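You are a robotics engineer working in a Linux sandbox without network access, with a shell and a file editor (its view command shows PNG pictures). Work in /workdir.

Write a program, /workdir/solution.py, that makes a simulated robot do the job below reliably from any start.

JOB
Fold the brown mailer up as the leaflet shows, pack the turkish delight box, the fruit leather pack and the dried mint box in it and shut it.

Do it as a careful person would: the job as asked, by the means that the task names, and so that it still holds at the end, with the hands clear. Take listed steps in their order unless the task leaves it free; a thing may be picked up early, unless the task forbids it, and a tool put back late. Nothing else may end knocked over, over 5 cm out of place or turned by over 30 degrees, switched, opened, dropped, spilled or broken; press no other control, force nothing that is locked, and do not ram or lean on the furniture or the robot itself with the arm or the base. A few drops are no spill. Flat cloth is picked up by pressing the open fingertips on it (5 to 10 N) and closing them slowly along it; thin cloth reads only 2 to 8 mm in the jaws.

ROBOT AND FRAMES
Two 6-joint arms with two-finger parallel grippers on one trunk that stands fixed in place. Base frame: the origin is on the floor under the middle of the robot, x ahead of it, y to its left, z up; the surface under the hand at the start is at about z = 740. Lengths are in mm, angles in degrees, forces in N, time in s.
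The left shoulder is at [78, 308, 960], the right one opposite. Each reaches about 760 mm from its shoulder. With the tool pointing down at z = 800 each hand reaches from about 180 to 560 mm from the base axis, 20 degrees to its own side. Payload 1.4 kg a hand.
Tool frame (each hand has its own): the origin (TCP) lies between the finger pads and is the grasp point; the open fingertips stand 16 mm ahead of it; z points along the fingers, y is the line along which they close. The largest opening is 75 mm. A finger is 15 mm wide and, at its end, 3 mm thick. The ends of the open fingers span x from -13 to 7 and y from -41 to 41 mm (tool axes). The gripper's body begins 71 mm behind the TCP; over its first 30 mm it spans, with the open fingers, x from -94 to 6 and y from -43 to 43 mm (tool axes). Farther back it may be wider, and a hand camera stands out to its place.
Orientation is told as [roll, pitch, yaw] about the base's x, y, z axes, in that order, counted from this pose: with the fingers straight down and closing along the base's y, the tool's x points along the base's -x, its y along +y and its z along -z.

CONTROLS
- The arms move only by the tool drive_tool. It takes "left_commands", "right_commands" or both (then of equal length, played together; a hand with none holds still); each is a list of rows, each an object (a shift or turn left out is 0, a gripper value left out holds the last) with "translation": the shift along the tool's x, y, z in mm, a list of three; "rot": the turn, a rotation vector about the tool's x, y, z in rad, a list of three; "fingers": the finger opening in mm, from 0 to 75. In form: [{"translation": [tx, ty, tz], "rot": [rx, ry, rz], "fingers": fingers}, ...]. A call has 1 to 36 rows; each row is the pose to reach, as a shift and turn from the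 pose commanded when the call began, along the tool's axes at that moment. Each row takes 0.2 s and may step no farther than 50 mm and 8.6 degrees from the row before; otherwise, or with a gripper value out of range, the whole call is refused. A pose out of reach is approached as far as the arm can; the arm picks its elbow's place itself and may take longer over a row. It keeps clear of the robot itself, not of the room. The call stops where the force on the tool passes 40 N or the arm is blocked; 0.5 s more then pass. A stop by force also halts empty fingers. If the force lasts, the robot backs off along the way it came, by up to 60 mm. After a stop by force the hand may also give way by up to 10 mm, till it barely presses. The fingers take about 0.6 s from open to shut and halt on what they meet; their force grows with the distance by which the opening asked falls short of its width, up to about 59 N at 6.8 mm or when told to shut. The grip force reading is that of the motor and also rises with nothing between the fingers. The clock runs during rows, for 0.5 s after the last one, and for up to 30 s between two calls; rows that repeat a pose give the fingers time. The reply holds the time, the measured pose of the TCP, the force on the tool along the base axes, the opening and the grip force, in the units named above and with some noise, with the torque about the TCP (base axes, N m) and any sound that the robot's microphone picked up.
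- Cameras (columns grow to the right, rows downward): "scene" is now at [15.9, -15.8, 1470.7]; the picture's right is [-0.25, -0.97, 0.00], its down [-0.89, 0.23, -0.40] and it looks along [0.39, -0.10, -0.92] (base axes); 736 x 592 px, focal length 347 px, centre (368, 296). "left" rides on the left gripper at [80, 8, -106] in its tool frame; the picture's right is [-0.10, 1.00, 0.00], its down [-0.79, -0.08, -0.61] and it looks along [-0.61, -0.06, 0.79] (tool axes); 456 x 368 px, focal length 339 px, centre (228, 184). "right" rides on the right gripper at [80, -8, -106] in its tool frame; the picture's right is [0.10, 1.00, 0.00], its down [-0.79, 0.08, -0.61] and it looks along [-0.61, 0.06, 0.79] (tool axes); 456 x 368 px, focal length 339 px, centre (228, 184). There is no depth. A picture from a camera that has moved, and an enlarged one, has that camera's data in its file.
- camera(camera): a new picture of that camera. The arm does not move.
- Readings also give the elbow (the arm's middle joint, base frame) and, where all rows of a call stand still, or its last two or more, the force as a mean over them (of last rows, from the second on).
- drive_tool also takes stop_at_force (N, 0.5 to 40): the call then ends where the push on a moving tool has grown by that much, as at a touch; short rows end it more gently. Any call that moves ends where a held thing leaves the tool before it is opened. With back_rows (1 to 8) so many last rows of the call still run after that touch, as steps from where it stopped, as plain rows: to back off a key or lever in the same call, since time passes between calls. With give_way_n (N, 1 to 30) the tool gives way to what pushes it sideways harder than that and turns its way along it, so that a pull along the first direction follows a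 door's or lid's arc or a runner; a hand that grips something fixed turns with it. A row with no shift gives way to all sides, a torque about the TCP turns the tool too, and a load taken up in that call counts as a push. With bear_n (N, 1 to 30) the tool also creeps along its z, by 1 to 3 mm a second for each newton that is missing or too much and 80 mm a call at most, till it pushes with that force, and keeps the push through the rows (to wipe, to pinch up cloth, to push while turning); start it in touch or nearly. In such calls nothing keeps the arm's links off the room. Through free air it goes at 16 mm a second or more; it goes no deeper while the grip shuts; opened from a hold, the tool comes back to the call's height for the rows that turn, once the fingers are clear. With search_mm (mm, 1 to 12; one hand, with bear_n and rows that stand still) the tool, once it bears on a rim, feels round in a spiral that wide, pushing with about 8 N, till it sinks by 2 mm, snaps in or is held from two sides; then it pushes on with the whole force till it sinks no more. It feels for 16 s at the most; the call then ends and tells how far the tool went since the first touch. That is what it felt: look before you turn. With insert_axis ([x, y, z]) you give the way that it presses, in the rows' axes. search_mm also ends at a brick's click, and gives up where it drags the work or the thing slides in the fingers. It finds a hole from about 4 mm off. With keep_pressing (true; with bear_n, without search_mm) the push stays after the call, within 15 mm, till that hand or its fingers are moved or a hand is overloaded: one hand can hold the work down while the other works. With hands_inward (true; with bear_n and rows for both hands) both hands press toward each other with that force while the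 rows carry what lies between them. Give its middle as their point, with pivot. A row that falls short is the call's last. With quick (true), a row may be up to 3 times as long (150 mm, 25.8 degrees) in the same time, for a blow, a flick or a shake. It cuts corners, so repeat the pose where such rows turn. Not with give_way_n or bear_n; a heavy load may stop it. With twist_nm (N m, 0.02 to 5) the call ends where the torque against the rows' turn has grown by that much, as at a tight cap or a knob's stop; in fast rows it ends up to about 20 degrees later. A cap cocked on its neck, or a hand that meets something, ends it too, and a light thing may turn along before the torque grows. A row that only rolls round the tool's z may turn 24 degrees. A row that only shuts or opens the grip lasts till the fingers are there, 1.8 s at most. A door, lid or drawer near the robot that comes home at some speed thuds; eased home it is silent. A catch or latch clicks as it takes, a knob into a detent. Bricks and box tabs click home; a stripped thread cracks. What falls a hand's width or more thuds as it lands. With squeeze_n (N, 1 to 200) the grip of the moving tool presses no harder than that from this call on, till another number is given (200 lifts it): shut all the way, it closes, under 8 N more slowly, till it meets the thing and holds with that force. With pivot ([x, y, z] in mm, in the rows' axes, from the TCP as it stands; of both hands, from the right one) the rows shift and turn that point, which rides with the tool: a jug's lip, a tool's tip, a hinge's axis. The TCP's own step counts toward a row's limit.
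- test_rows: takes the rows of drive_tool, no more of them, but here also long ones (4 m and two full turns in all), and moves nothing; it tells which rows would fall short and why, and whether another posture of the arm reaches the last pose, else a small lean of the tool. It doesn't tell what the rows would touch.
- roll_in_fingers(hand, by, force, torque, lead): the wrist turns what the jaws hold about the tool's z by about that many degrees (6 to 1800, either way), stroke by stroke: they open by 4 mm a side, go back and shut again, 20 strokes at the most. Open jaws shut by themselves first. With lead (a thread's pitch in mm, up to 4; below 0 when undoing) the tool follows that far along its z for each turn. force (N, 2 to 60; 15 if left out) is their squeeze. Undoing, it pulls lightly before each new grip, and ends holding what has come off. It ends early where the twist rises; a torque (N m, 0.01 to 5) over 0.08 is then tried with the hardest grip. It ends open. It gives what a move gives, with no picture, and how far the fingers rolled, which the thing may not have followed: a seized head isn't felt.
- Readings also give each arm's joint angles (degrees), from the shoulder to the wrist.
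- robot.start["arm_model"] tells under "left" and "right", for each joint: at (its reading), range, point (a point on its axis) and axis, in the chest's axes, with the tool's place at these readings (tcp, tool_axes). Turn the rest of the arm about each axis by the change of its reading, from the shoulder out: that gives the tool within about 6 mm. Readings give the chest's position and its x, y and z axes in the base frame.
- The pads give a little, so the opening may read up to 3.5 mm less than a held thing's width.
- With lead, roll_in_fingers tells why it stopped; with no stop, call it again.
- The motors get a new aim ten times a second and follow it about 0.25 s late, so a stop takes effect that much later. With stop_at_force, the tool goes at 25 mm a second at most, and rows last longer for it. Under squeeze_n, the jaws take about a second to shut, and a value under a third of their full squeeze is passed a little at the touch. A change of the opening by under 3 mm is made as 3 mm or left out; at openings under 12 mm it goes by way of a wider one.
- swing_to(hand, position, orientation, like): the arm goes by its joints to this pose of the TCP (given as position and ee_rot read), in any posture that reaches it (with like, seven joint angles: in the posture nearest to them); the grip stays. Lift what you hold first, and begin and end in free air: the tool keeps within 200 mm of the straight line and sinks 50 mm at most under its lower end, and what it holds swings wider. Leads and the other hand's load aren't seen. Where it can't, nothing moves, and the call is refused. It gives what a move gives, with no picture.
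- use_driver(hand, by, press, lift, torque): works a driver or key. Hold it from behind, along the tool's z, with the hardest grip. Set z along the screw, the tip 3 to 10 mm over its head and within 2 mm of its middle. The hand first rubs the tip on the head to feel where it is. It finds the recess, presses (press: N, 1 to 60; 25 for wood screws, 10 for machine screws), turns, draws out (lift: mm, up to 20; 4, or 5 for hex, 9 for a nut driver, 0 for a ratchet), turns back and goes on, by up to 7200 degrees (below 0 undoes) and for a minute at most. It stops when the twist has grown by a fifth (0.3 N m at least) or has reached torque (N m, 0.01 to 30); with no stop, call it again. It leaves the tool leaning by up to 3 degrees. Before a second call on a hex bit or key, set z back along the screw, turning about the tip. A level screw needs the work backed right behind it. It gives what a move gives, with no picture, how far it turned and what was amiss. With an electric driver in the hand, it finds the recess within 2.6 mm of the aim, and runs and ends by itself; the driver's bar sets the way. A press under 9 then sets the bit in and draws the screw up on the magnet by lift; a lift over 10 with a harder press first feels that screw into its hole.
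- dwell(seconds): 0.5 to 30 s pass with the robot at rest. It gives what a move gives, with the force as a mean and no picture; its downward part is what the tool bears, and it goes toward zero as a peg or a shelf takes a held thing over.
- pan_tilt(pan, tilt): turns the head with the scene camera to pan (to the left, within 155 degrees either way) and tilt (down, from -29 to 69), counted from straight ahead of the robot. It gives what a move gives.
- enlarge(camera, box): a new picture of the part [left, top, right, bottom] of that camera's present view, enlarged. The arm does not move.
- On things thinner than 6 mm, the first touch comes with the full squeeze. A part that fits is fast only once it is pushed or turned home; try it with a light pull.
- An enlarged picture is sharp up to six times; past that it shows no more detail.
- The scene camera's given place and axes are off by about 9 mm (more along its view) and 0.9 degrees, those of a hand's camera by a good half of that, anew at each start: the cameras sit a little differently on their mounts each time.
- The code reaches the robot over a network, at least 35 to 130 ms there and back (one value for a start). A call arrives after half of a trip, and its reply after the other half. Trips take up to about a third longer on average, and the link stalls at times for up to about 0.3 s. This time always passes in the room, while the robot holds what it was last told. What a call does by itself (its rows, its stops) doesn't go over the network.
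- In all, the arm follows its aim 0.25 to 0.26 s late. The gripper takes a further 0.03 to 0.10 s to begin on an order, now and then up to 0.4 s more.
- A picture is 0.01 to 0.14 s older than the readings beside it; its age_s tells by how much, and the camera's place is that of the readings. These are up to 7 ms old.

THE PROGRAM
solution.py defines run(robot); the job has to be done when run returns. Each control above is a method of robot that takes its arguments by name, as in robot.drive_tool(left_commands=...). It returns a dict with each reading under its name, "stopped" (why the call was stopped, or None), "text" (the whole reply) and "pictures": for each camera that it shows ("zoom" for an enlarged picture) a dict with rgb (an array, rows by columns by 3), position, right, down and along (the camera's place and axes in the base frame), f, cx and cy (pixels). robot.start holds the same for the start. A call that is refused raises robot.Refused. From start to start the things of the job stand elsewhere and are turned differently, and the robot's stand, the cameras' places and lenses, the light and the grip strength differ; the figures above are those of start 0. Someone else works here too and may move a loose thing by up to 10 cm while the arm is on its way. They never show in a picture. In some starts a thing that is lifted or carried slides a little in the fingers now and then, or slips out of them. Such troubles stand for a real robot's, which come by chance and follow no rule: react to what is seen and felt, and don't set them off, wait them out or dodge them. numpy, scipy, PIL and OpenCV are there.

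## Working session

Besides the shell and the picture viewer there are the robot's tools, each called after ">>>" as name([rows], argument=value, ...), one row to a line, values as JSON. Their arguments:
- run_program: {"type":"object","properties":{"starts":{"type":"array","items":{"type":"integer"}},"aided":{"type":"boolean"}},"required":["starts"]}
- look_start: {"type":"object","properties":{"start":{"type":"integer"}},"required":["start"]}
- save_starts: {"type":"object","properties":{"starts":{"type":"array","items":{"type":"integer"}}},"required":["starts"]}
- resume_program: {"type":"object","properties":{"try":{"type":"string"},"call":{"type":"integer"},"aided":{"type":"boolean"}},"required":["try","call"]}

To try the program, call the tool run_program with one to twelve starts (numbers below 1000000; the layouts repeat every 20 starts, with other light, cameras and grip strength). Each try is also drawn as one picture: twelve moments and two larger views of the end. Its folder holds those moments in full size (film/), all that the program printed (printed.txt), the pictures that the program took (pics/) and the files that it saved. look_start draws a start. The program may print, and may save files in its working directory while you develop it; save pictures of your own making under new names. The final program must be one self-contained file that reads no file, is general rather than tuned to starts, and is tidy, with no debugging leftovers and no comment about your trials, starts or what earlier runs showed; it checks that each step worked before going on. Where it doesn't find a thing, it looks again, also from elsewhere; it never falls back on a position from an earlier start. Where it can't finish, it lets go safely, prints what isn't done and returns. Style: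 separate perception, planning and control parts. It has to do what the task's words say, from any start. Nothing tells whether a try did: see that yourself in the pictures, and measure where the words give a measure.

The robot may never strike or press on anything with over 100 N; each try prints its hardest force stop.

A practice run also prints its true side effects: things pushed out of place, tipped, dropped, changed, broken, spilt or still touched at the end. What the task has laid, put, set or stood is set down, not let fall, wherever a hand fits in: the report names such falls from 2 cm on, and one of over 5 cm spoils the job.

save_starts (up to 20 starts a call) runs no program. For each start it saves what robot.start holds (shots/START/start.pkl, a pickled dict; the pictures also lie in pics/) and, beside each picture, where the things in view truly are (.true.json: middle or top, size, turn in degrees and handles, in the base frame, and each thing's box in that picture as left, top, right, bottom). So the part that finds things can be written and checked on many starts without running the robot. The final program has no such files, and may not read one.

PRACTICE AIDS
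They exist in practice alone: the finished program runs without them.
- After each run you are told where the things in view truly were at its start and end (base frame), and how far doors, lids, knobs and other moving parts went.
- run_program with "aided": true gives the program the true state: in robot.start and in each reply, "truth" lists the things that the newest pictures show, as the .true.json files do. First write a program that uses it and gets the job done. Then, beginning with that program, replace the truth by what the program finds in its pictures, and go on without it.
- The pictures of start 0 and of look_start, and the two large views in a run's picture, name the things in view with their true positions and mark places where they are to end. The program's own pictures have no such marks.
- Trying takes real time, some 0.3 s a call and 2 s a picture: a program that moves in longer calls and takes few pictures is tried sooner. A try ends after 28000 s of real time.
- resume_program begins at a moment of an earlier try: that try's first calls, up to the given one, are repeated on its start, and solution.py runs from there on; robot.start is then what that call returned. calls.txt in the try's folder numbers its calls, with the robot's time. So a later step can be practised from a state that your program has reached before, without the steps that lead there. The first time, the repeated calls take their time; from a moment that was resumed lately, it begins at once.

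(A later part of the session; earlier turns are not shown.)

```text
truly, parts that move: brown mailer front wall turns from 90 (shut) to 0 (open) degrees: 0 at the start, 0 to 145.1 on the way, 89.3 at the end; brown mailer back wall turns from 90 (shut) to 0 (open) degrees: -0 at the start, -12.5 to 91.2 on the way, 90.9 at the end; brown mailer left outer wall turns from 90 (shut) to 0 (open) degrees: -0 at the start, -6 to 90.5 on the way, 89.6 at the end; brown mailer left front ear turns from 90 (shut) to 0 (open) degrees: -0 at the start, -19.5 to 137.8 on the way, 89.5 at the end; brown mailer left inner wall turns from 90 (shut) to 0 (open) degrees: 0 at the start, 0 to 126.5 on the way, 97.6 at the end; brown mailer right outer wall turns from 90 (shut) to 0 (open) degrees: -0 at the start, -0 to 90.4 on the way, 89.7 at the end; brown mailer right front ear turns from 90 (shut) to 0 (open) degrees: -0 at the start, -19.5 to 137.5 on the way, 89.5 at the end; brown mailer left wall top turns from 90 (shut) to 0 (open) degrees: 0 at the start, -0.2 to 83 on the way, 81.7 at the end
REACHED 19 t=1463

start 212: the program ran to its end; ended at 1618 s after 689 calls; force stops 1, the hardest at 40 N; side effects: none; picture: runs/140_start212/film.png
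truly, at the start (base frame, mm): brown mailer middle [237.0, -238.0, 741.0], turned -112.0 degrees; turkish delight box middle [369.0, 126.0, 751.0], turned 159.0 degrees; brown mailer inside top [241.0, -239.0, 743.0], turned -112.0 degrees; fruit leather pack middle [442.0, 6.0, 749.0], turned 48.0 degrees; dried mint box middle [494.0, 162.0, 749.0], turned -136.0 degrees; brown mailer back wall middle [320.0, -271.0, 741.0], turned to -0.0 degrees (shut 90.0, open 0.0); brown mailer left back ear middle [362.0, -164.0, 741.0], turned to 0.0 degrees (shut 90.0, open 0.0); brown mailer lid middle [401.0, -304.0, 741.0], turned to -0.0 degrees (shut 90.0, open 0.0); brown mailer left outer wall middle [284.0, -121.0, 741.0], turned to -0.0 degrees (shut 90.0, open 0.0); brown mailer left lid wing middle [441.0, -206.0, 741.0], turned to 0.0 degrees (shut 90.0, open 0.0); brown mailer left wall top middle [298.0, -88.0, 741.0], turned to 0.0 degrees (shut 90.0, open 0.0); brown mailer right back ear middle [276.0, -377.0, 741.0], turned to 0.0 degrees (shut 90.0, open 0.0); brown mailer front wall middle [155.0, -205.0, 741.0], turned to 0.0 degrees (shut 90.0, open 0.0); brown mailer right lid wing middle [362.0, -402.0, 741.0], turned to 0.0 degrees (shut 90.0, open 0.0); brown mailer left inner wall middle [311.0, -55.0, 741.0], turned to 0.0 degrees (shut 90.0, open 0.0); brown mailer right outer wall middle [190.0, -355.0, 741.0], turned to -0.0 degrees (shut 90.0, open 0.0)
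truly, at the end (base frame, mm): brown mailer middle [377.0, -12.0, 741.0], turned -91.0 degrees; dried mint box middle [388.0, 0.0, 792.0], turned 89.0 degrees; brown mailer right wall top middle [376.0, -102.0, 807.0], turned to 80.2 degrees (shut 90.0, open 0.0); brown mailer left wall top middle [378.0, 79.0, 807.0], turned to 84.9 degrees (shut 90.0, open 0.0); brown mailer right outer wall middle [376.0, -105.0, 774.0], turned to 89.7 degrees (shut 90.0, open 0.0); brown mailer right inner wall middle [376.0, -98.0, 776.0], turned to 99.0 degrees (shut 90.0, open 0.0); brown mailer right lid wing middle [377.0, -90.0, 780.0], turned to 99.5 degrees (shut 90.0, open 0.0); brown mailer left outer wall middle [378.0, 82.0, 774.0], turned to 89.6 degrees (shut 90.0, open 0.0); brown mailer left inner wall middle [378.0, 75.0, 775.0], turned to 94.4 degrees (shut 90.0, open 0.0); brown mailer left lid wing middle [379.0, 66.0, 780.0], turned to 99.4 degrees (shut 90.0, open 0.0); brown mailer lid middle [377.0, -12.0, 804.0], turned to 91.4 degrees (shut 90.0, open 0.0); brown mailer front wall middle [320.0, -11.0, 774.0], turned to 89.3 degrees (shut 90.0, open 0.0); brown mailer tuck flap middle [323.0, -11.0, 773.0], turned to 88.2 degrees (shut 90.0, open 0.0); brown mailer back wall middle [433.0, -12.0, 774.0], turned to 91.0 degrees (shut 90.0, open 0.0); mailer leaflet middle [742.0, -206.0, 873.0], turned -85.0 degrees
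truly, parts that move: brown mailer back wall turns from 90 (shut) to 0 (open) degrees: -0 at the start, -4.2 to 91.2 on the way, 91 at the end; brown mailer left back ear turns from 90 (shut) to 0 (open) degrees: 0 at the start, 0 to 122.8 on the way, 89.5 at the end; brown mailer lid turns from 90 (shut) to 0 (open) degrees: -0 at the start, -24.6 to 91.4 on the way, 91.4 at the end; brown mailer left outer wall turns from 90 (shut) to 0 (open) degrees: -0 at the start, -6.9 to 90.4 on the way, 89.6 at the end; brown mailer left lid wing turns from 90 (shut) to 0 (open) degrees: 0 at the start, 0 to 172 on the way, 99.4 at the end; brown mailer left wall top turns from 90 (shut) to 0 (open) degrees: 0 at the start, -0.1 to 86.3 on the way, 84.9 at the end; brown mailer right back ear turns from 90 (shut) to 0 (open) degrees: 0 at the start, 0 to 116.6 on the way, 89.5 at the end; brown mailer front wall turns from 90 (shut) to 0 (open) degrees: 0 at the start, 0 to 146.3 on the way, 89.3 at the end
Could not crease the right side: the right hand has missed the card.
Could not crease the right side: stopped in row 8 (left hand): the force on the tool passed its limit at 40 N (the readings are from after the stop); the commanded pose is now the measured one.
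REACHED 19 t=1618
```

```bash
cd /workdir && sed -n '1,12p' runs/140_start210/log.txt | cut -c1-220; sed -n '/^13 pack/,$p' runs/140_start210/log.txt | cut -c1-220; for s in 216 219 203 214 217 200 207 202 211 204 212; do echo "== $s"; grep -n "STOP\|SHORT\|Could\|BAD\|thud\|held up" runs/140_start$s/log.txt | grep -v "left the tool.*press_home\|press_home.*left the tool" | cut -c1-200; done
```

```text
0 find the things t=0
  head [-0.9 -0.4  0. ] [0.  0.  5.6] frame [10.7  6.7  1.1] [ 305.7 -108.3 -142.9]
  places [ 425. -120.  -90.] [372. -70. -90.] [376.   0. -90.] [385.   0. -90.] [695.4  45.6  86. ] [561.3 246.2  77. ] [587.7 -26.9 144. ]
1 put the things aside t=11
2 slide the blank within reach t=147
  [80] slide_blank:1771 [ 293.8 -109.6 -137.9] t0 err [ 0.2 -0.7 -0.4] 
  [91] slide_blank:1771 [ 298.7 -107.5 -125.9] t0 err [ 0.6 -0.6 -0.8] 
  [102] slide_blank:1771 [ 300.7 -107.4 -117.9] t0 err [-0.  -0.7 -0.4] 
  [113] slide_blank:1771 [ 417.  -122.1  -95.9] t0 err [ 0.1 -2.  -0.9] 
3 match the hands to the camera t=262
  head [-0.7 -0.5  0. ] [0.  0.  3.2] frame [11.5 11.4  1. ] [ 431.5 -117.6  -93. ]
  [169] calibrate:1792 [ 431.5 -117.6  -93. ] t0 err [-0. -0. -0.] 
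13 pack the turkish delight box t=1003
  [431] unhold:1551<pack:1702 [376.5  -1.5 -90. ] t0 F=89? lid=-0? tuck=-1? lwt=79 liw=100 rwt=79 riw=100 err [ 1.5 -0.7 -0.8] lid+0 tuck+0 F+0
  [434] pack:1704 [376.5  -1.5 -90. ] t0 lid=-1? tuck=2? lwt=79 liw=100 rwt=79 riw=100 err [ 1.7  0.3 -1.4] lid+0 tuck+0
  [453] lay_in:1734<pack:1711 [376.5  -1.5 -90. ] t0 lid=-1 tuck=1 lwt=79 liw=100 rwt=79 err [ 1.5  0.6 -1.1] lid+1 tuck+1
  [460] pack:1704 [373.5  -1.5 -90. ] t0 lid=-1 tuck=1 lwt=79 liw=100 rwt=79 err [ 1.5  0.4 -1.1] lid+1 tuck+1
14 pack the fruit leather pack t=1085
  [463] pack:1704 [373.5  -1.5 -90. ] t0 lid=-1 tuck=1 lwt=79 liw=100 rwt=79 err [ 1.3  0.6 -1.1] lid+1 tuck+1
    476 heard: thud
Could not pack the fruit leather pack: the fruit leather pack is not in view.
  [490] pack:1704 [373.5  -1.5 -90. ] t0 lid=-1 tuck=1 lwt=79 rwt=79 riw=100 err [ 1.3  0.7 -0.8] lid+0 tuck+1
Could not pack the fruit leather pack: the fruit leather pack is not in view.
  [509] pack:1704 [373.5  -1.5 -90. ] t0 lid=-0? tuck=1 lwt=79 rwt=79 riw=100 err [ 1.2 -0.8 -0.5] lid+0 tuck-1
Could not pack the fruit leather pack: the fruit leather pack is not in view.
  [526] pack:1704 [373.5  -1.5 -90. ] t0 lid=-1 tuck=1 lwt=79 rwt=79 riw=100 err [ 1.4 -0.7 -0.5] lid+1 tuck-1
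Could not pack the fruit leather pack: the fruit leather pack is not in view.
  [543] pack:1704 [373.5  -1.5 -90. ] t0 lid=-1 tuck=1 lwt=79 rwt=79 riw=100 err [ 1.3 -0.7 -0.5] lid+1 tuck-2
Could not pack the fruit leather pack: the fruit leather pack is not in view.
== 216
78:  [523] fold_wing:2042 [377.8  -7.  -91.6] t0 lid=3? tuck=1 lwt=80 liw=99 rlw=68 rwt=79 BAD [0.5 1.  0.8] lid-0 tuck+1 rlw+12
== 219
72:  [509] fold_wing:2042 [383.7  -8.3 -90.4] t0 lid=1 tuck=1? llw=68 BAD [-0.5  1.1 -0.2] lid+1 tuck+0 llw+12
79:  [549] fold_wing:2042 [381.7  -9.3 -91.4] t0 lid=3? tuck=-0 rlw=69 BAD [-0.   1.4 -0.1] lid-0 tuck-11 rlw+1
80:  [561] fold_wing:2054 [381.7  -9.3 -91.4] t0 lid=-1 tuck=-2? rlw=98? BAD [5.7 0.  0.5] lid+4 tuck+0 rlw+0
82:  [566] fold_flap:2061 [381.7  -9.3 -91.4] t0 lid=-1 tuck=-2? BAD [6.2 0.  0.5] lid+4 tuck+0
== 203
19:  [221] fold_front_wall:1880 [313.7 -39.3 -92.3] t0 F=86 lfe=-6 rfe=-6 BAD [0.  1.5 0.2] F-0 lfe-9 rfe-0
35:  [294] crease_side:1929 [317.7 -44.4 -92.3] t0 row=49 riw=25 BAD [0.7 1.3 0. ] row-9 riw+16
45:  [346] lock_side:2022 [370.9   1.3 -87.3] t0 lid=-3? tuck=5? row=90 rwt=80 riw=100 BAD [-0.7  2.2 -0. ] lid+0 tuck+0 row+11
== 214
5:   SHORT 21 grip:1630<take:1622 left  row 2 (row 2: the arm would meet the robot's body; short by 9.0 mm and 1.0 degrees)
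6:   SHORT 24 grip:1632<take:1622 left  row 1 (row 1: the arm would meet the robot's body; short by 12.0 mm and 1.0 degrees)
14:Could not slide the blank within reach: the blank does not follow the fingers.
45:   SHORT 365 scoop_in_air:1589<crease_side:1913 right  row 7 (row 7: the arm would meet the robot's body; short by 7.0 mm and 0.0 degrees)
== 217
55:   STOP 416 roll_side:1979<lock_side:2010 stopped in row 14 (left hand): the held thing left the tool; the commanded pose is now the measured one
70:   STOP 501 lay_in:1732<pack:1711 stopped in row 28 (left hand): the held thing left the tool; the commanded pose is now the measured one
71:Could not pack the dried mint box: the dried mint box has slipped out of the fingers.
== 200
5:   STOP 60 clear_table:1690 stopped in row 17 (left hand): the held thing left the tool; the commanded pose is now the measured one
6:Could not put the things aside: the turkish delight box has slipped out of the fingers.
83:  [561] fold_wing:2042 [377.4  -5.6 -89.6] t0 lid=-2? tuck=1 lwt=80 liw=99 rlw=69 rwt=82 BAD [-0.8  2.7 -0.5] lid-1 tuck+15 rlw+2
== 207
== 202
57:   STOP 398 lay_in:1732<pack:1711 stopped in row 1 (left hand): the held thing left the tool; the commanded pose is now the measured one
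58:Could not pack the turkish delight box: the turkish delight box has slipped out of the fingers.
75:  [488] fold_wing:2042 [380.   -3.  -89.9] t0 lid=1 tuck=1 llw=68 lwt=81 rwt=79 riw=100 BAD [ 0.4 -0.1 -0.2] lid+1 tuck+0 llw+12
82:  [526] fold_wing:2042 [379.   -4.  -90.9] t0 lid=1 tuck=4? lwt=81 liw=98 rlw=69 rwt=79 BAD [-0.8 -0.2 -0. ] lid+1 tuck+0 rlw+11
== 211
43:  [341] lock_side:2022 [365.8  -0.6 -88. ] t0 lid=-4? tuck=4? row=90 rwt=79 riw=100 BAD [-0.3 -0.4  0.5] lid+0 tuck+0 row+9
53:   STOP 394 press_home:1969<roll_side:1984 stopped in row 3 (left hand): the force on the tool passed its limit at 42 N (the readings are from after the 
80:  [550] fold_wing:2042 [374.7  -9.7 -90. ] t0 lid=1 tuck=3? lwt=79 liw=100 rlw=68 rwt=78 BAD [ 0.2  0.6 -0.2] lid+1 tuck+0 rlw+12
== 204
19:  [219] fold_front_wall:1880 [313.5 -38.  -92.3] t0 F=86 lfe=-7 rfe=-7 BAD [1.9 1.5 0.4] F-1 lfe-9 rfe-1
38:  [304] tow:1576<raise_back_wall:1946 [340.6 -21.1 -91.3] t0 B=38 BAD [1.4 4.  1. ] 
41:   STOP 333 press_home:1969<roll_side:1984 stopped in row 3 (right hand): the force on the tool passed its limit at 41 N (the readings are from after the
54:   STOP 404 roll_side:1979<lock_side:2010 stopped in row 13 (left hand): the held thing left the tool; the commanded pose is now the measured one
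56:   STOP 416 roll_side:1979<lock_side:2010 stopped in row 14 (left hand): the held thing left the tool; the commanded pose is now the measured one
57:   STOP 420 roll_side:1980<lock_side:2010 stopped in row 17 (left hand): the held thing left the tool; the commanded pose is now the measured one
89:  [597] fold_wing:2042 [379.7  -5.3 -90.3] t0 lid=4? tuck=0 lwt=82 liw=98 rlw=69 rwt=80 BAD [0.7 1.9 0.2] lid-1 tuck+0 rlw+14
== 212
38:   STOP 302 scoop_in_air:1586<crease_side:1913 stopped in row 6 (right hand): the held thing left the tool; the commanded pose is now the measured one
39:Could not crease the right side: the right hand has missed the card.
40:  [316]  [337.1  90.5 -88.3] t0 row=-11? riw=0 BAD [-0.   0.5 -0.5] row+0 riw+30
43:   STOP 325 scoop_in_air:1589<crease_side:1913 stopped in row 8 (left hand): the force on the tool passed its limit at 40 N (the readings are from after the 
44:Could not crease the right side: stopped in row 8 (left hand): the force on the tool passed its limit at 40 N (the readings are from after the stop); the commanded pose is now the measured one.
48:  [355] crease_side:1929 [338.1  92.5 -85.3] t0 row=49 riw=26 BAD [ 1.4  0.3 -0.3] row-5 riw+12
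88:  [584] fold_wing:2042 [382.2  -6.  -89.3] t0 lid=1 tuck=4? llw=68 rwt=80 riw=99 BAD [-0.6  1.  -0.7] lid+1 tuck+0 llw+14
104:   STOP 674 tuck_flap:2090<shut_lid:2100 stopped in row 1 (right hand): the held thing left the tool; the commanded pose is now the measured one
```

View /workdir/runs/140_start210/film.png

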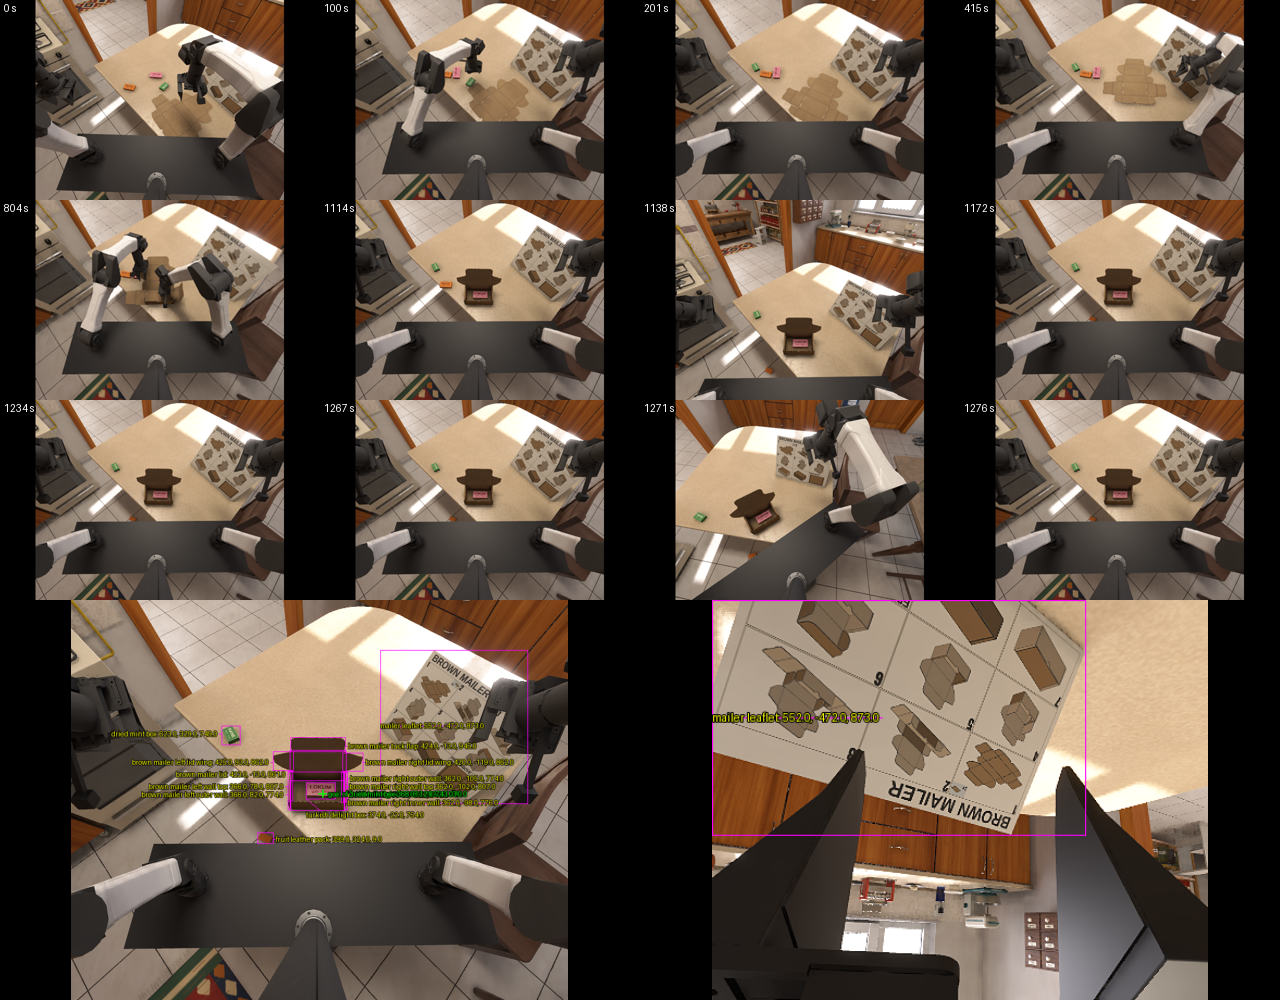

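```bash
cd /workdir && sed -n '462,480p' runs/140_start210/calls.txt | cut -c1-200; ls runs/140_start210/pics | tail -150 | tr '\n' ' '; ls runs/140_start210/film; grep -n "^def item_grasp" -B22 -A75 src/e_planning.py
```

```text
462 1085.1 s dwell
463 1085.3 s enlarge
464 1091.2 s enlarge
465 1093.7 s drive_tool
466 1093.8 s camera
467 1098.0 s drive_tool
468 1099.1 s pan_tilt
469 1099.1 s camera
470 1104.1 s drive_tool
471 1109.5 s drive_tool
472 1112.7 s drive_tool
473 1113.7 s pan_tilt
474 1113.8 s camera
475 1120.5 s drive_tool
476 1125.8 s drive_tool
477 1131.1 s drive_tool
478 1132.2 s pan_tilt
479 1132.2 s camera
480 1133.8 s pan_tilt
416_zoom.json 416_zoom.png 419_zoom.json 419_zoom.png 420_zoom.json 420_zoom.png 421_zoom.json 421_zoom.png 423_zoom.json 423_zoom.png 424_zoom.json 424_zoom.png 425_zoom.json 425_zoom.png 427_zoom.json 427_zoom.png 428_zoom.json 428_zoom.png 429_zoom.json 429_zoom.png 443_zoom.json 443_zoom.png 444_zoom.json 444_zoom.png 445_zoom.json 445_zoom.png 447_zoom.json 447_zoom.png 448_zoom.json 448_zoom.png 449_zoom.json 449_zoom.png 471_zoom.json 471_zoom.png 472_zoom.json 472_zoom.png 473_zoom.json 473_zoom.png 477_zoom.json 477_zoom.png 478_zoom.json 478_zoom.png 479_zoom.json 479_zoom.png 480_zoom.json 480_zoom.png 481_zoom.json 481_zoom.png 482_zoom.json 482_zoom.png 483_zoom.json 483_zoom.png 488_scene.json 488_scene.png 490_left.json 490_left.png 492_left.json 492_left.png 494_left.json 494_left.png 496_left.json 496_left.png 501_zoom.json 501_zoom.png 508_zoom.json 508_zoom.png 509_zoom.json 509_zoom.png 511_zoom.json 511_zoom.png 512_zoom.json 512_zoom.png 514_left.json 514_left.png 518_scene.json 518_scene.png 523_scene.json 523_scene.png 528_scene.json 528_scene.png 530_scene.json 530_scene.png 532_scene.json 532_scene.png 534_scene.json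 534_scene.png 536_scene.json 536_scene.png 539_zoom.json 539_zoom.png 540_zoom.json 540_zoom.png 545_scene.json 545_scene.png 547_scene.json 547_scene.png 549_scene.json 549_scene.png 551_scene.json 551_scene.png 553_scene.json 553_scene.png 556_zoom.json 556_zoom.png 557_zoom.json 557_zoom.png 558_zoom.json 558_zoom.png 559_zoom.json 559_zoom.png 564_scene.json 564_scene.png 566_scene.json 566_scene.png 568_scene.json 568_scene.png 570_scene.json 570_scene.png 572_scene.json 572_scene.png 575_zoom.json 575_zoom.png 576_zoom.json 576_zoom.png 581_scene.json 581_scene.png 583_scene.json 583_scene.png 585_scene.json 585_scene.png 587_scene.json 587_scene.png 589_scene.json 589_scene.png 592_zoom.json 592_zoom.png 593_zoom.json 593_zoom.png 598_scene.json 598_scene.png 600_scene.json 600_scene.png 602_scene.json 602_scene.png 604_scene.json 604_scene.png 606_scene.json 606_scene.png 609_zoom.json 609_zoom.png 00_0s.png
01_100s.png
02_201s.png
03_415s.png
04_804s.png
05_1114s.png
06_1138s.png
07_1172s.png
08_1234s.png
09_1267s.png
10_1271s.png
11_1276s.png
220-def without(poses, item):
221-    return {name: pose for name, pose in poses.items() if name != item.name}
222-
223-
224-def hand_for(pose):
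225-    return 'left' if pose[1] > -100 else 'right'
226-
227-
228-def item_way(pose, lean, height=0., grip=75, down=0.):
229-    """The hand across an item, with its camera toward the item's yaw."""
230-    along = vec(cos(pose[2]), sin(pose[2]), 0)
231-    return Way(vec(*pose[:2], TABLE + height), tool_axes(sin(lean) * along - cos(lean) * UP, along), grip, -down * UP)
232-
233-
234-def clearance(box, way):
235-    """How far the open hand stays from the folded box and its standing lid."""
236-    corners = box.local(np.vstack([hull(way), way.tip + np.outer((-42, 42), way.rot[:, 1])]))
237-    points = ((2 * corners[:, None] + corners) / 3).reshape(-1, 3)
238-    solids = ((0, 0, 34), (95, 60, 34)), ((0, 62, 150), (138, 20, 90))
239-    return min(np.linalg.norm(np.maximum(0, np.abs(points - middle) - half), axis=1).min() for middle, half in solids)
240-
241-
242:def item_grasp(linkage, table, pose, leans, box=None):
243-    """The pose and the least of these leans with which an item can be taken, beside the box if that stands; or None."""
244-    def is_free(way):
245-        return reachable(linkage, table, way) and (box is None or clearance(box, way) > 32)
246-    options = [(vec(*pose[:2], pose[2] + flip), lean) for flip in (0, 180) for lean in leans]
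247-    options = [(abs(lean) - .2 * min(30, linkage.margin(*item_way(turned, lean)[:2])), turned, lean) for turned, lean in options
248-               if all(is_free(item_way(turned, lean, height)) for height in (0, 70))]
249-    return min(options, key=lambda option: option[0])[1:] if options else None
250-
251-
252-def finger_room(item, pose, others):
253-    """The free gap beside an item where the fingers come down."""
254-    side = vec(-sin(pose[2]), cos(pose[2]), 0)
255-    spots = vec(*pose[:2], 0) + np.array([d * side + a * cross(side, UP) for d in (-item.size[1] / 2, item.size[1] / 2) for a in (-22, 0, 22)])
256-    return min([100.] + [-inside(other[:4], spots).max() for other in others])
257-
258-
259-def resting_places(linkage, table, busy, others, item):
260-    """For each lean of the hand, a free place for an item out of the way of the folding, from which it is easy to take again.
261-
262-    others gives the poses of the other items by name. Those that are packed before this one keep room for the fingers."""
263-    s, options, places = SIDE[linkage.hand], [], {}
264-    blocks = [block(other, others[other.name]) for other in ITEMS if other.name in others]
265-    earlier = [other for other in itertools.takewhile(lambda other: other is not item, ITEMS) if other.name in others]
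266-    for x, y, yaw in itertools.product(range(240, 700, 15), range(150, 540, 15), range(-90, 270, 30)):
267-        pose = vec(x, -s * y, -s * yaw)
268-        corners = block(item, pose)
269-        clear, edge = sample(busy, cells(corners)).min(), min(table.inside(corners) - 10, table.free(corners))
270-        if clear > 12 and edge > 5:
271-            options.append((min(clear, 55) + min(edge, 35) - .03 * np.hypot(x - 400, y - 380) - .02 * abs(yaw - 90), pose, corners))
272-    for spare, (_, pose, corners) in itertools.product((40, 18), sorted(options, key=lambda option: -option[0])):
273-        leans = [lean for lean in LEANS if lean not in places and all(reachable(linkage, table, item_way(pose, lean, height), 8) for height in (0, 70))]
274-        if (leans and not any(overlap(corners[:4], other[:4], spare / 3) for other in blocks) and finger_room(item, pose, blocks) > spare
275-                and all(finger_room(other, others[other.name], [corners]) > spare for other in earlier)
276-                and item_grasp(linkage, table, pose, PACKING_LEANS)):
277-            places.update(dict.fromkeys(leans, pose))
278-    return places
279-
280-
281-def next_aside(linkages, table, busy, items, in_the_way):
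282-    """Which item to put aside next, and its places: the one with the fewest, else the nearest, else one that makes room by moving."""
283-    def places_for(item, poses):
284-        return resting_places(linkages[hand_for(items[item.name])], table, busy, without(poses, item), item)
285-
286-    def rank(option):
287-        item, places = option
288-        others = [block(other, items[other.name]) for other in ITEMS if other is not item]
289-        return 30 * len(places) + items[item.name][0] - 10 * min(25, finger_room(item, items[item.name], others))
290-    options, stuck = [(item, places_for(item, items)) for item in in_the_way], in_the_way[0]
291-    making_room = ((item, places_for(item, {**items, stuck.name: wanted})) for item in ITEMS if item is not stuck
292-                   for wanted in list(places_for(stuck, without(items, item)).values())[::4])
293-    for item, places in itertools.chain(sorted(options, key=rank), making_room):
294-        if places:
295-            return item, places
296-    raise Failure('there is no room to put the %s aside' % stuck.name)
297-
298-
299-def pressing(linkage, place, down=0., drag=np.zeros(3)):
300-    """The shut fingers on a place, with the camera out to the side: leaned toward their own shoulder, but away from the trunk."""
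301-    out = unit((place - linkage.shoulder) * (1, 1, 0))
302-    away = np.interp(place[0], (TRUNK + 60, TRUNK + 130), (.4, 0))
303-    return Way(place, tool_axes(.15 * out - vec(away, 0, 1), 2 * SIDE[linkage.hand] * cross(out, UP) - out), 0, drag - down * UP)
304-
305-
306-def pull_ways(linkage, item, pose, box=None):
307-    """To draw an item with a fingertip on it, away from the box if it lies close to that, or else nearer to the robot.
308-
309-    Gives the ways to come near and to pull."""
310-    s, top = SIDE[linkage.hand], vec(*pose[:2], TABLE + item.size[2])
311-    finger, pull = pressing(linkage, top), unit((vec(380, -150 * s, 0) - top) * (1, 1, 0))
312-    if box is not None and clearance(box, finger) < 70:
313-        finger, pull = Way(top, turn(box.axes[:, 0], 25) @ item_way((0, 0, -90 * s), -28).rot, 0), vec(0, -s, 0)
314-
315-    def way(distance, height, down=0., drag=0.):
316-        return finger._replace(tip=top + distance * pull + height * UP, force=drag * pull - down * UP)
317-    return [way(120, 70), way(10, 40)], [way(0, 0), way(0, 0, 4), *[way(distance, 0, 4, 1.5) for distance in (40, 80, 120)], way(120, 70)]
```

```bash
cd /workdir && ls runs/140_start210/pics | head -5; python3 - <<'EOF'
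import cv2, numpy as np
D='runs/140_start210/pics/'
ims=[]
for n in ['512_zoom','514_left','518_scene','523_scene']:
    im=cv2.imread(D+n+'.png'); im=cv2.resize(im,(736,592)); cv2.putText(im,n,(10,30),0,1,(0,255,255),2); ims.append(im)
cv2.imwrite('tmp/a.png',np.vstack([np.hstack(ims[:2]),np.hstack(ims[2:])]))
EOF
sed -n '/^class Table/,/^def /p' src/d_perception.py
```

```text
000_left.json
000_left.png
000_right.json
000_right.png
000_scene.json
class Table:
    """The even surface round the things whose outlines are known: where it ends, and where something else stands on it."""

    def __init__(self, view, known):
        colour = view.from_above(np.log(cv2.GaussianBlur(view.rgb, (0, 0), 1.2) + 12))
        slope = np.hypot(cv2.Sobel(colour, cv2.CV_32F, 1, 0), cv2.Sobel(colour, cv2.CV_32F, 0, 1)).max(2) / 8
        things = distance_to(covered(known)) < 18
        tint = view.from_above(view.tint)
        even = (slope < .025) & (np.abs(tint).max(2) < .2) & ~things
        _, labels = cv2.connectedComponents((distance_to(~even) > 6).astype(np.uint8), connectivity=4)
        parts = [labels == n for n in np.unique(labels[distance_to(things) < 30]) if n > 0]
        parts = [(np.percentile(colour[part].mean(1), 70), part) for part in parts
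                 if np.count_nonzero(part) > 300 and np.abs(np.median(tint[part], 0)).max() < .07]
        if not parts:
            raise Failure('the table is not in view')
        area = np.any([part for light, part in parts if light > max(p[0] for p in parts) - .35], 0)
        self._inside = distance_to(~covered([GRID[area]])) + 6
        other = (distance_to((distance_to(area) < 10) | things) > 24) & (GRID[..., 0] > 480)
        self._free = distance_to(other) - distance_to(~other) - 24

    def inside(self, points):
        """How far the points lie, at the least, inside the table's edge."""
        return sample(self._inside, cells(points).reshape(-1, 2)).min()

    def free(self, points):
        """How far the points lie, at the least, from what stands at the back."""
        return sample(self._free, cells(points).reshape(-1, 2)).min()


class Outline:
    """The edges of the mailer that a camera would see, and how well the picture bears them out.

    Panels in doubt are left out, with all that hangs on them."""

    def __init__(self, view, box, doubt=()):
        left_out = []
        for name, panel in PANELS.items():
            left_out.append(name in doubt or bool(panel.parent) and left_out[list(PANELS).index(panel.parent)])
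        places = [box.place(name) for name in PANELS]
        rot = np.array([r for r, _ in places])[RIM_PANEL]
        middle = np.einsum('nij,nj->ni', rot, RIM_POINT) + np.array([s for _, s in places])[RIM_PANEL]
        pixels = view.project(middle)
        along = view.project(middle + np.einsum('nij,nj->ni', rot, RIM_ALONG)) - pixels
        length = np.linalg.norm(along, axis=1) + 1e-9
        normal = along[:, ::-1] * [1, -1] / length[:, None]
        across = ((view.project(middle + np.einsum('nij,nj->ni', rot, RIM_OUT)) - pixels) * normal).sum(1)
        normal *= np.where(across < 0, -1, 1)[:, None]
        face = np.sign(((view.project(middle + rot[:, :, 2]) - pixels) * normal).sum(1))
        towards = np.sign(((view.place - middle) * rot[:, :, 2]).sum(1))
        scale = view.f / np.linalg.norm(middle - view.place, axis=1)

        def card_depth(px):
            ray, nearest = view.ray(px), np.full(len(px), np.inf)
            for (r, shift), panel in itertools.compress(zip(places, PANELS.values()), np.logical_not(left_out)):
                start, way = (view.place - shift) @ r, ray @ r
                depth = -start[2] / np.where(np.abs(way[:, 2]) < 1e-6, 1e-6, way[:, 2])
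                nearest = np.where(inside(panel.outline, start + way * depth[:, None]) > 0, np.minimum(nearest, depth), nearest)
            return nearest
        depth = (middle - view.place) @ view.axes[:, 2]
        seen = (card_depth(pixels) > depth - 6) & (length > .35 * scale) & (sample(view.clear, pixels) > 3) & ~np.array(left_out)[RIM_PANEL]
        on_table = np.isinf(card_depth(pixels + normal * 4 * scale[:, None]))
        self.on_table, self.normal, self.scale, self.panel = (on_table & (rot[:, 2, 2] > .95))[seen], normal[seen], scale[seen], RIM_PANEL[seen]
        self.tangent = self.normal[:, ::-1] * [1, -1] * self.scale[:, None]
        self.groove = RIM_CREASE[seen] & (np.abs([box.angle(name) for name in PANELS])[self.panel] < 25)
        self.points = RIM_POINT[seen] + np.outer(np.where(on_table, face, towards * RIM_CREASE)[seen] * CARD / 2, UP)

    def pixels(self, view, box):
        places = [box.place(name) for name in PANELS]
        rot, shift = (np.array(part)[self.panel] for part in zip(*places))
        return view.project(np.einsum('nij,nj->ni', rot, self.points) + shift)

    def strength(self, view, pixels, blur, stretch=(0,)):
        """From 0 to 1 for each edge point, for any number of proposed places of them. A stretch evens out the flutes in a cut edge."""
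        light, slope = view.blurred(blur)
        slope = np.mean([sample(slope, pixels + t * self.tangent) for t in stretch], 0)
        across = (slope * self.normal).sum(-1)
        along = np.abs((slope * self.normal[:, ::-1] * [1, -1]).sum(-1))
        step = np.maximum(np.where(self.on_table, across, np.abs(across)) - along, 0)
        aside = self.normal * (2 * blur + 3 * self.scale[:, None])
        groove = np.minimum(sample(light, pixels + aside), sample(light, pixels - aside)) - sample(light, pixels)
        step = np.where(self.groove, np.maximum(groove, 0) * (slope != 0).any(-1) * .7, step)
        return step / (step + .03)

    def shares(self, pixels):
        """For each edge point, the share that it has of the picture's edge there: edges that coincide count once."""
        apart = (pixels[:, None] - pixels) / self.scale[:, None, None]
        across, along = (apart * self.normal[:, None]).sum(2), (apart * self.normal[:, None, ::-1] * [1, -1]).sum(2)
        return 1 / (np.clip(1 - np.abs(along) / 5, 0, 1) * np.clip(2 - np.abs(across) / 2.5, 0, 1) * (self.normal @ self.normal.T) ** 2).sum(1)

    def offsets(self, view, pixels, reach):
        """How far along its normal each edge is found in the picture, and how clearly."""
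        steps = np.arange(-reach - 8, reach + 8.1, .5)
        line = pixels[:, None] + steps[:, None] * self.normal[:, None]
        profile = np.mean([sample(view.light, line + t * self.tangent[:, None]) for t in (-2, -1, 0, 1, 2)], 0)
        width = 3.5 * np.median(self.scale)
        step = gaussian_filter1d(profile, 2, order=1) * 4
        groove = gaussian_filter1d(profile, max(2., width), order=2) * width ** 2 * 3
        dark = gaussian_filter1d(profile, 2.5, order=2) * 9
        response = np.where(self.groove[:, None], groove, np.where(self.on_table[:, None], step, np.maximum(np.abs(step), dark)))
        response = np.where((np.abs(steps) <= reach) & (sample(view.clear, line) > 4), response, 0)
        best = (response * (1 - .5 * (steps / reach) ** 2)).argmax(1)
        peak = np.maximum(response[np.arange(len(best)), best], 0)
        return steps[best], peak / (peak + .05) * (np.abs(steps[best]) < reach - .4)


def agreement(view, box):
```

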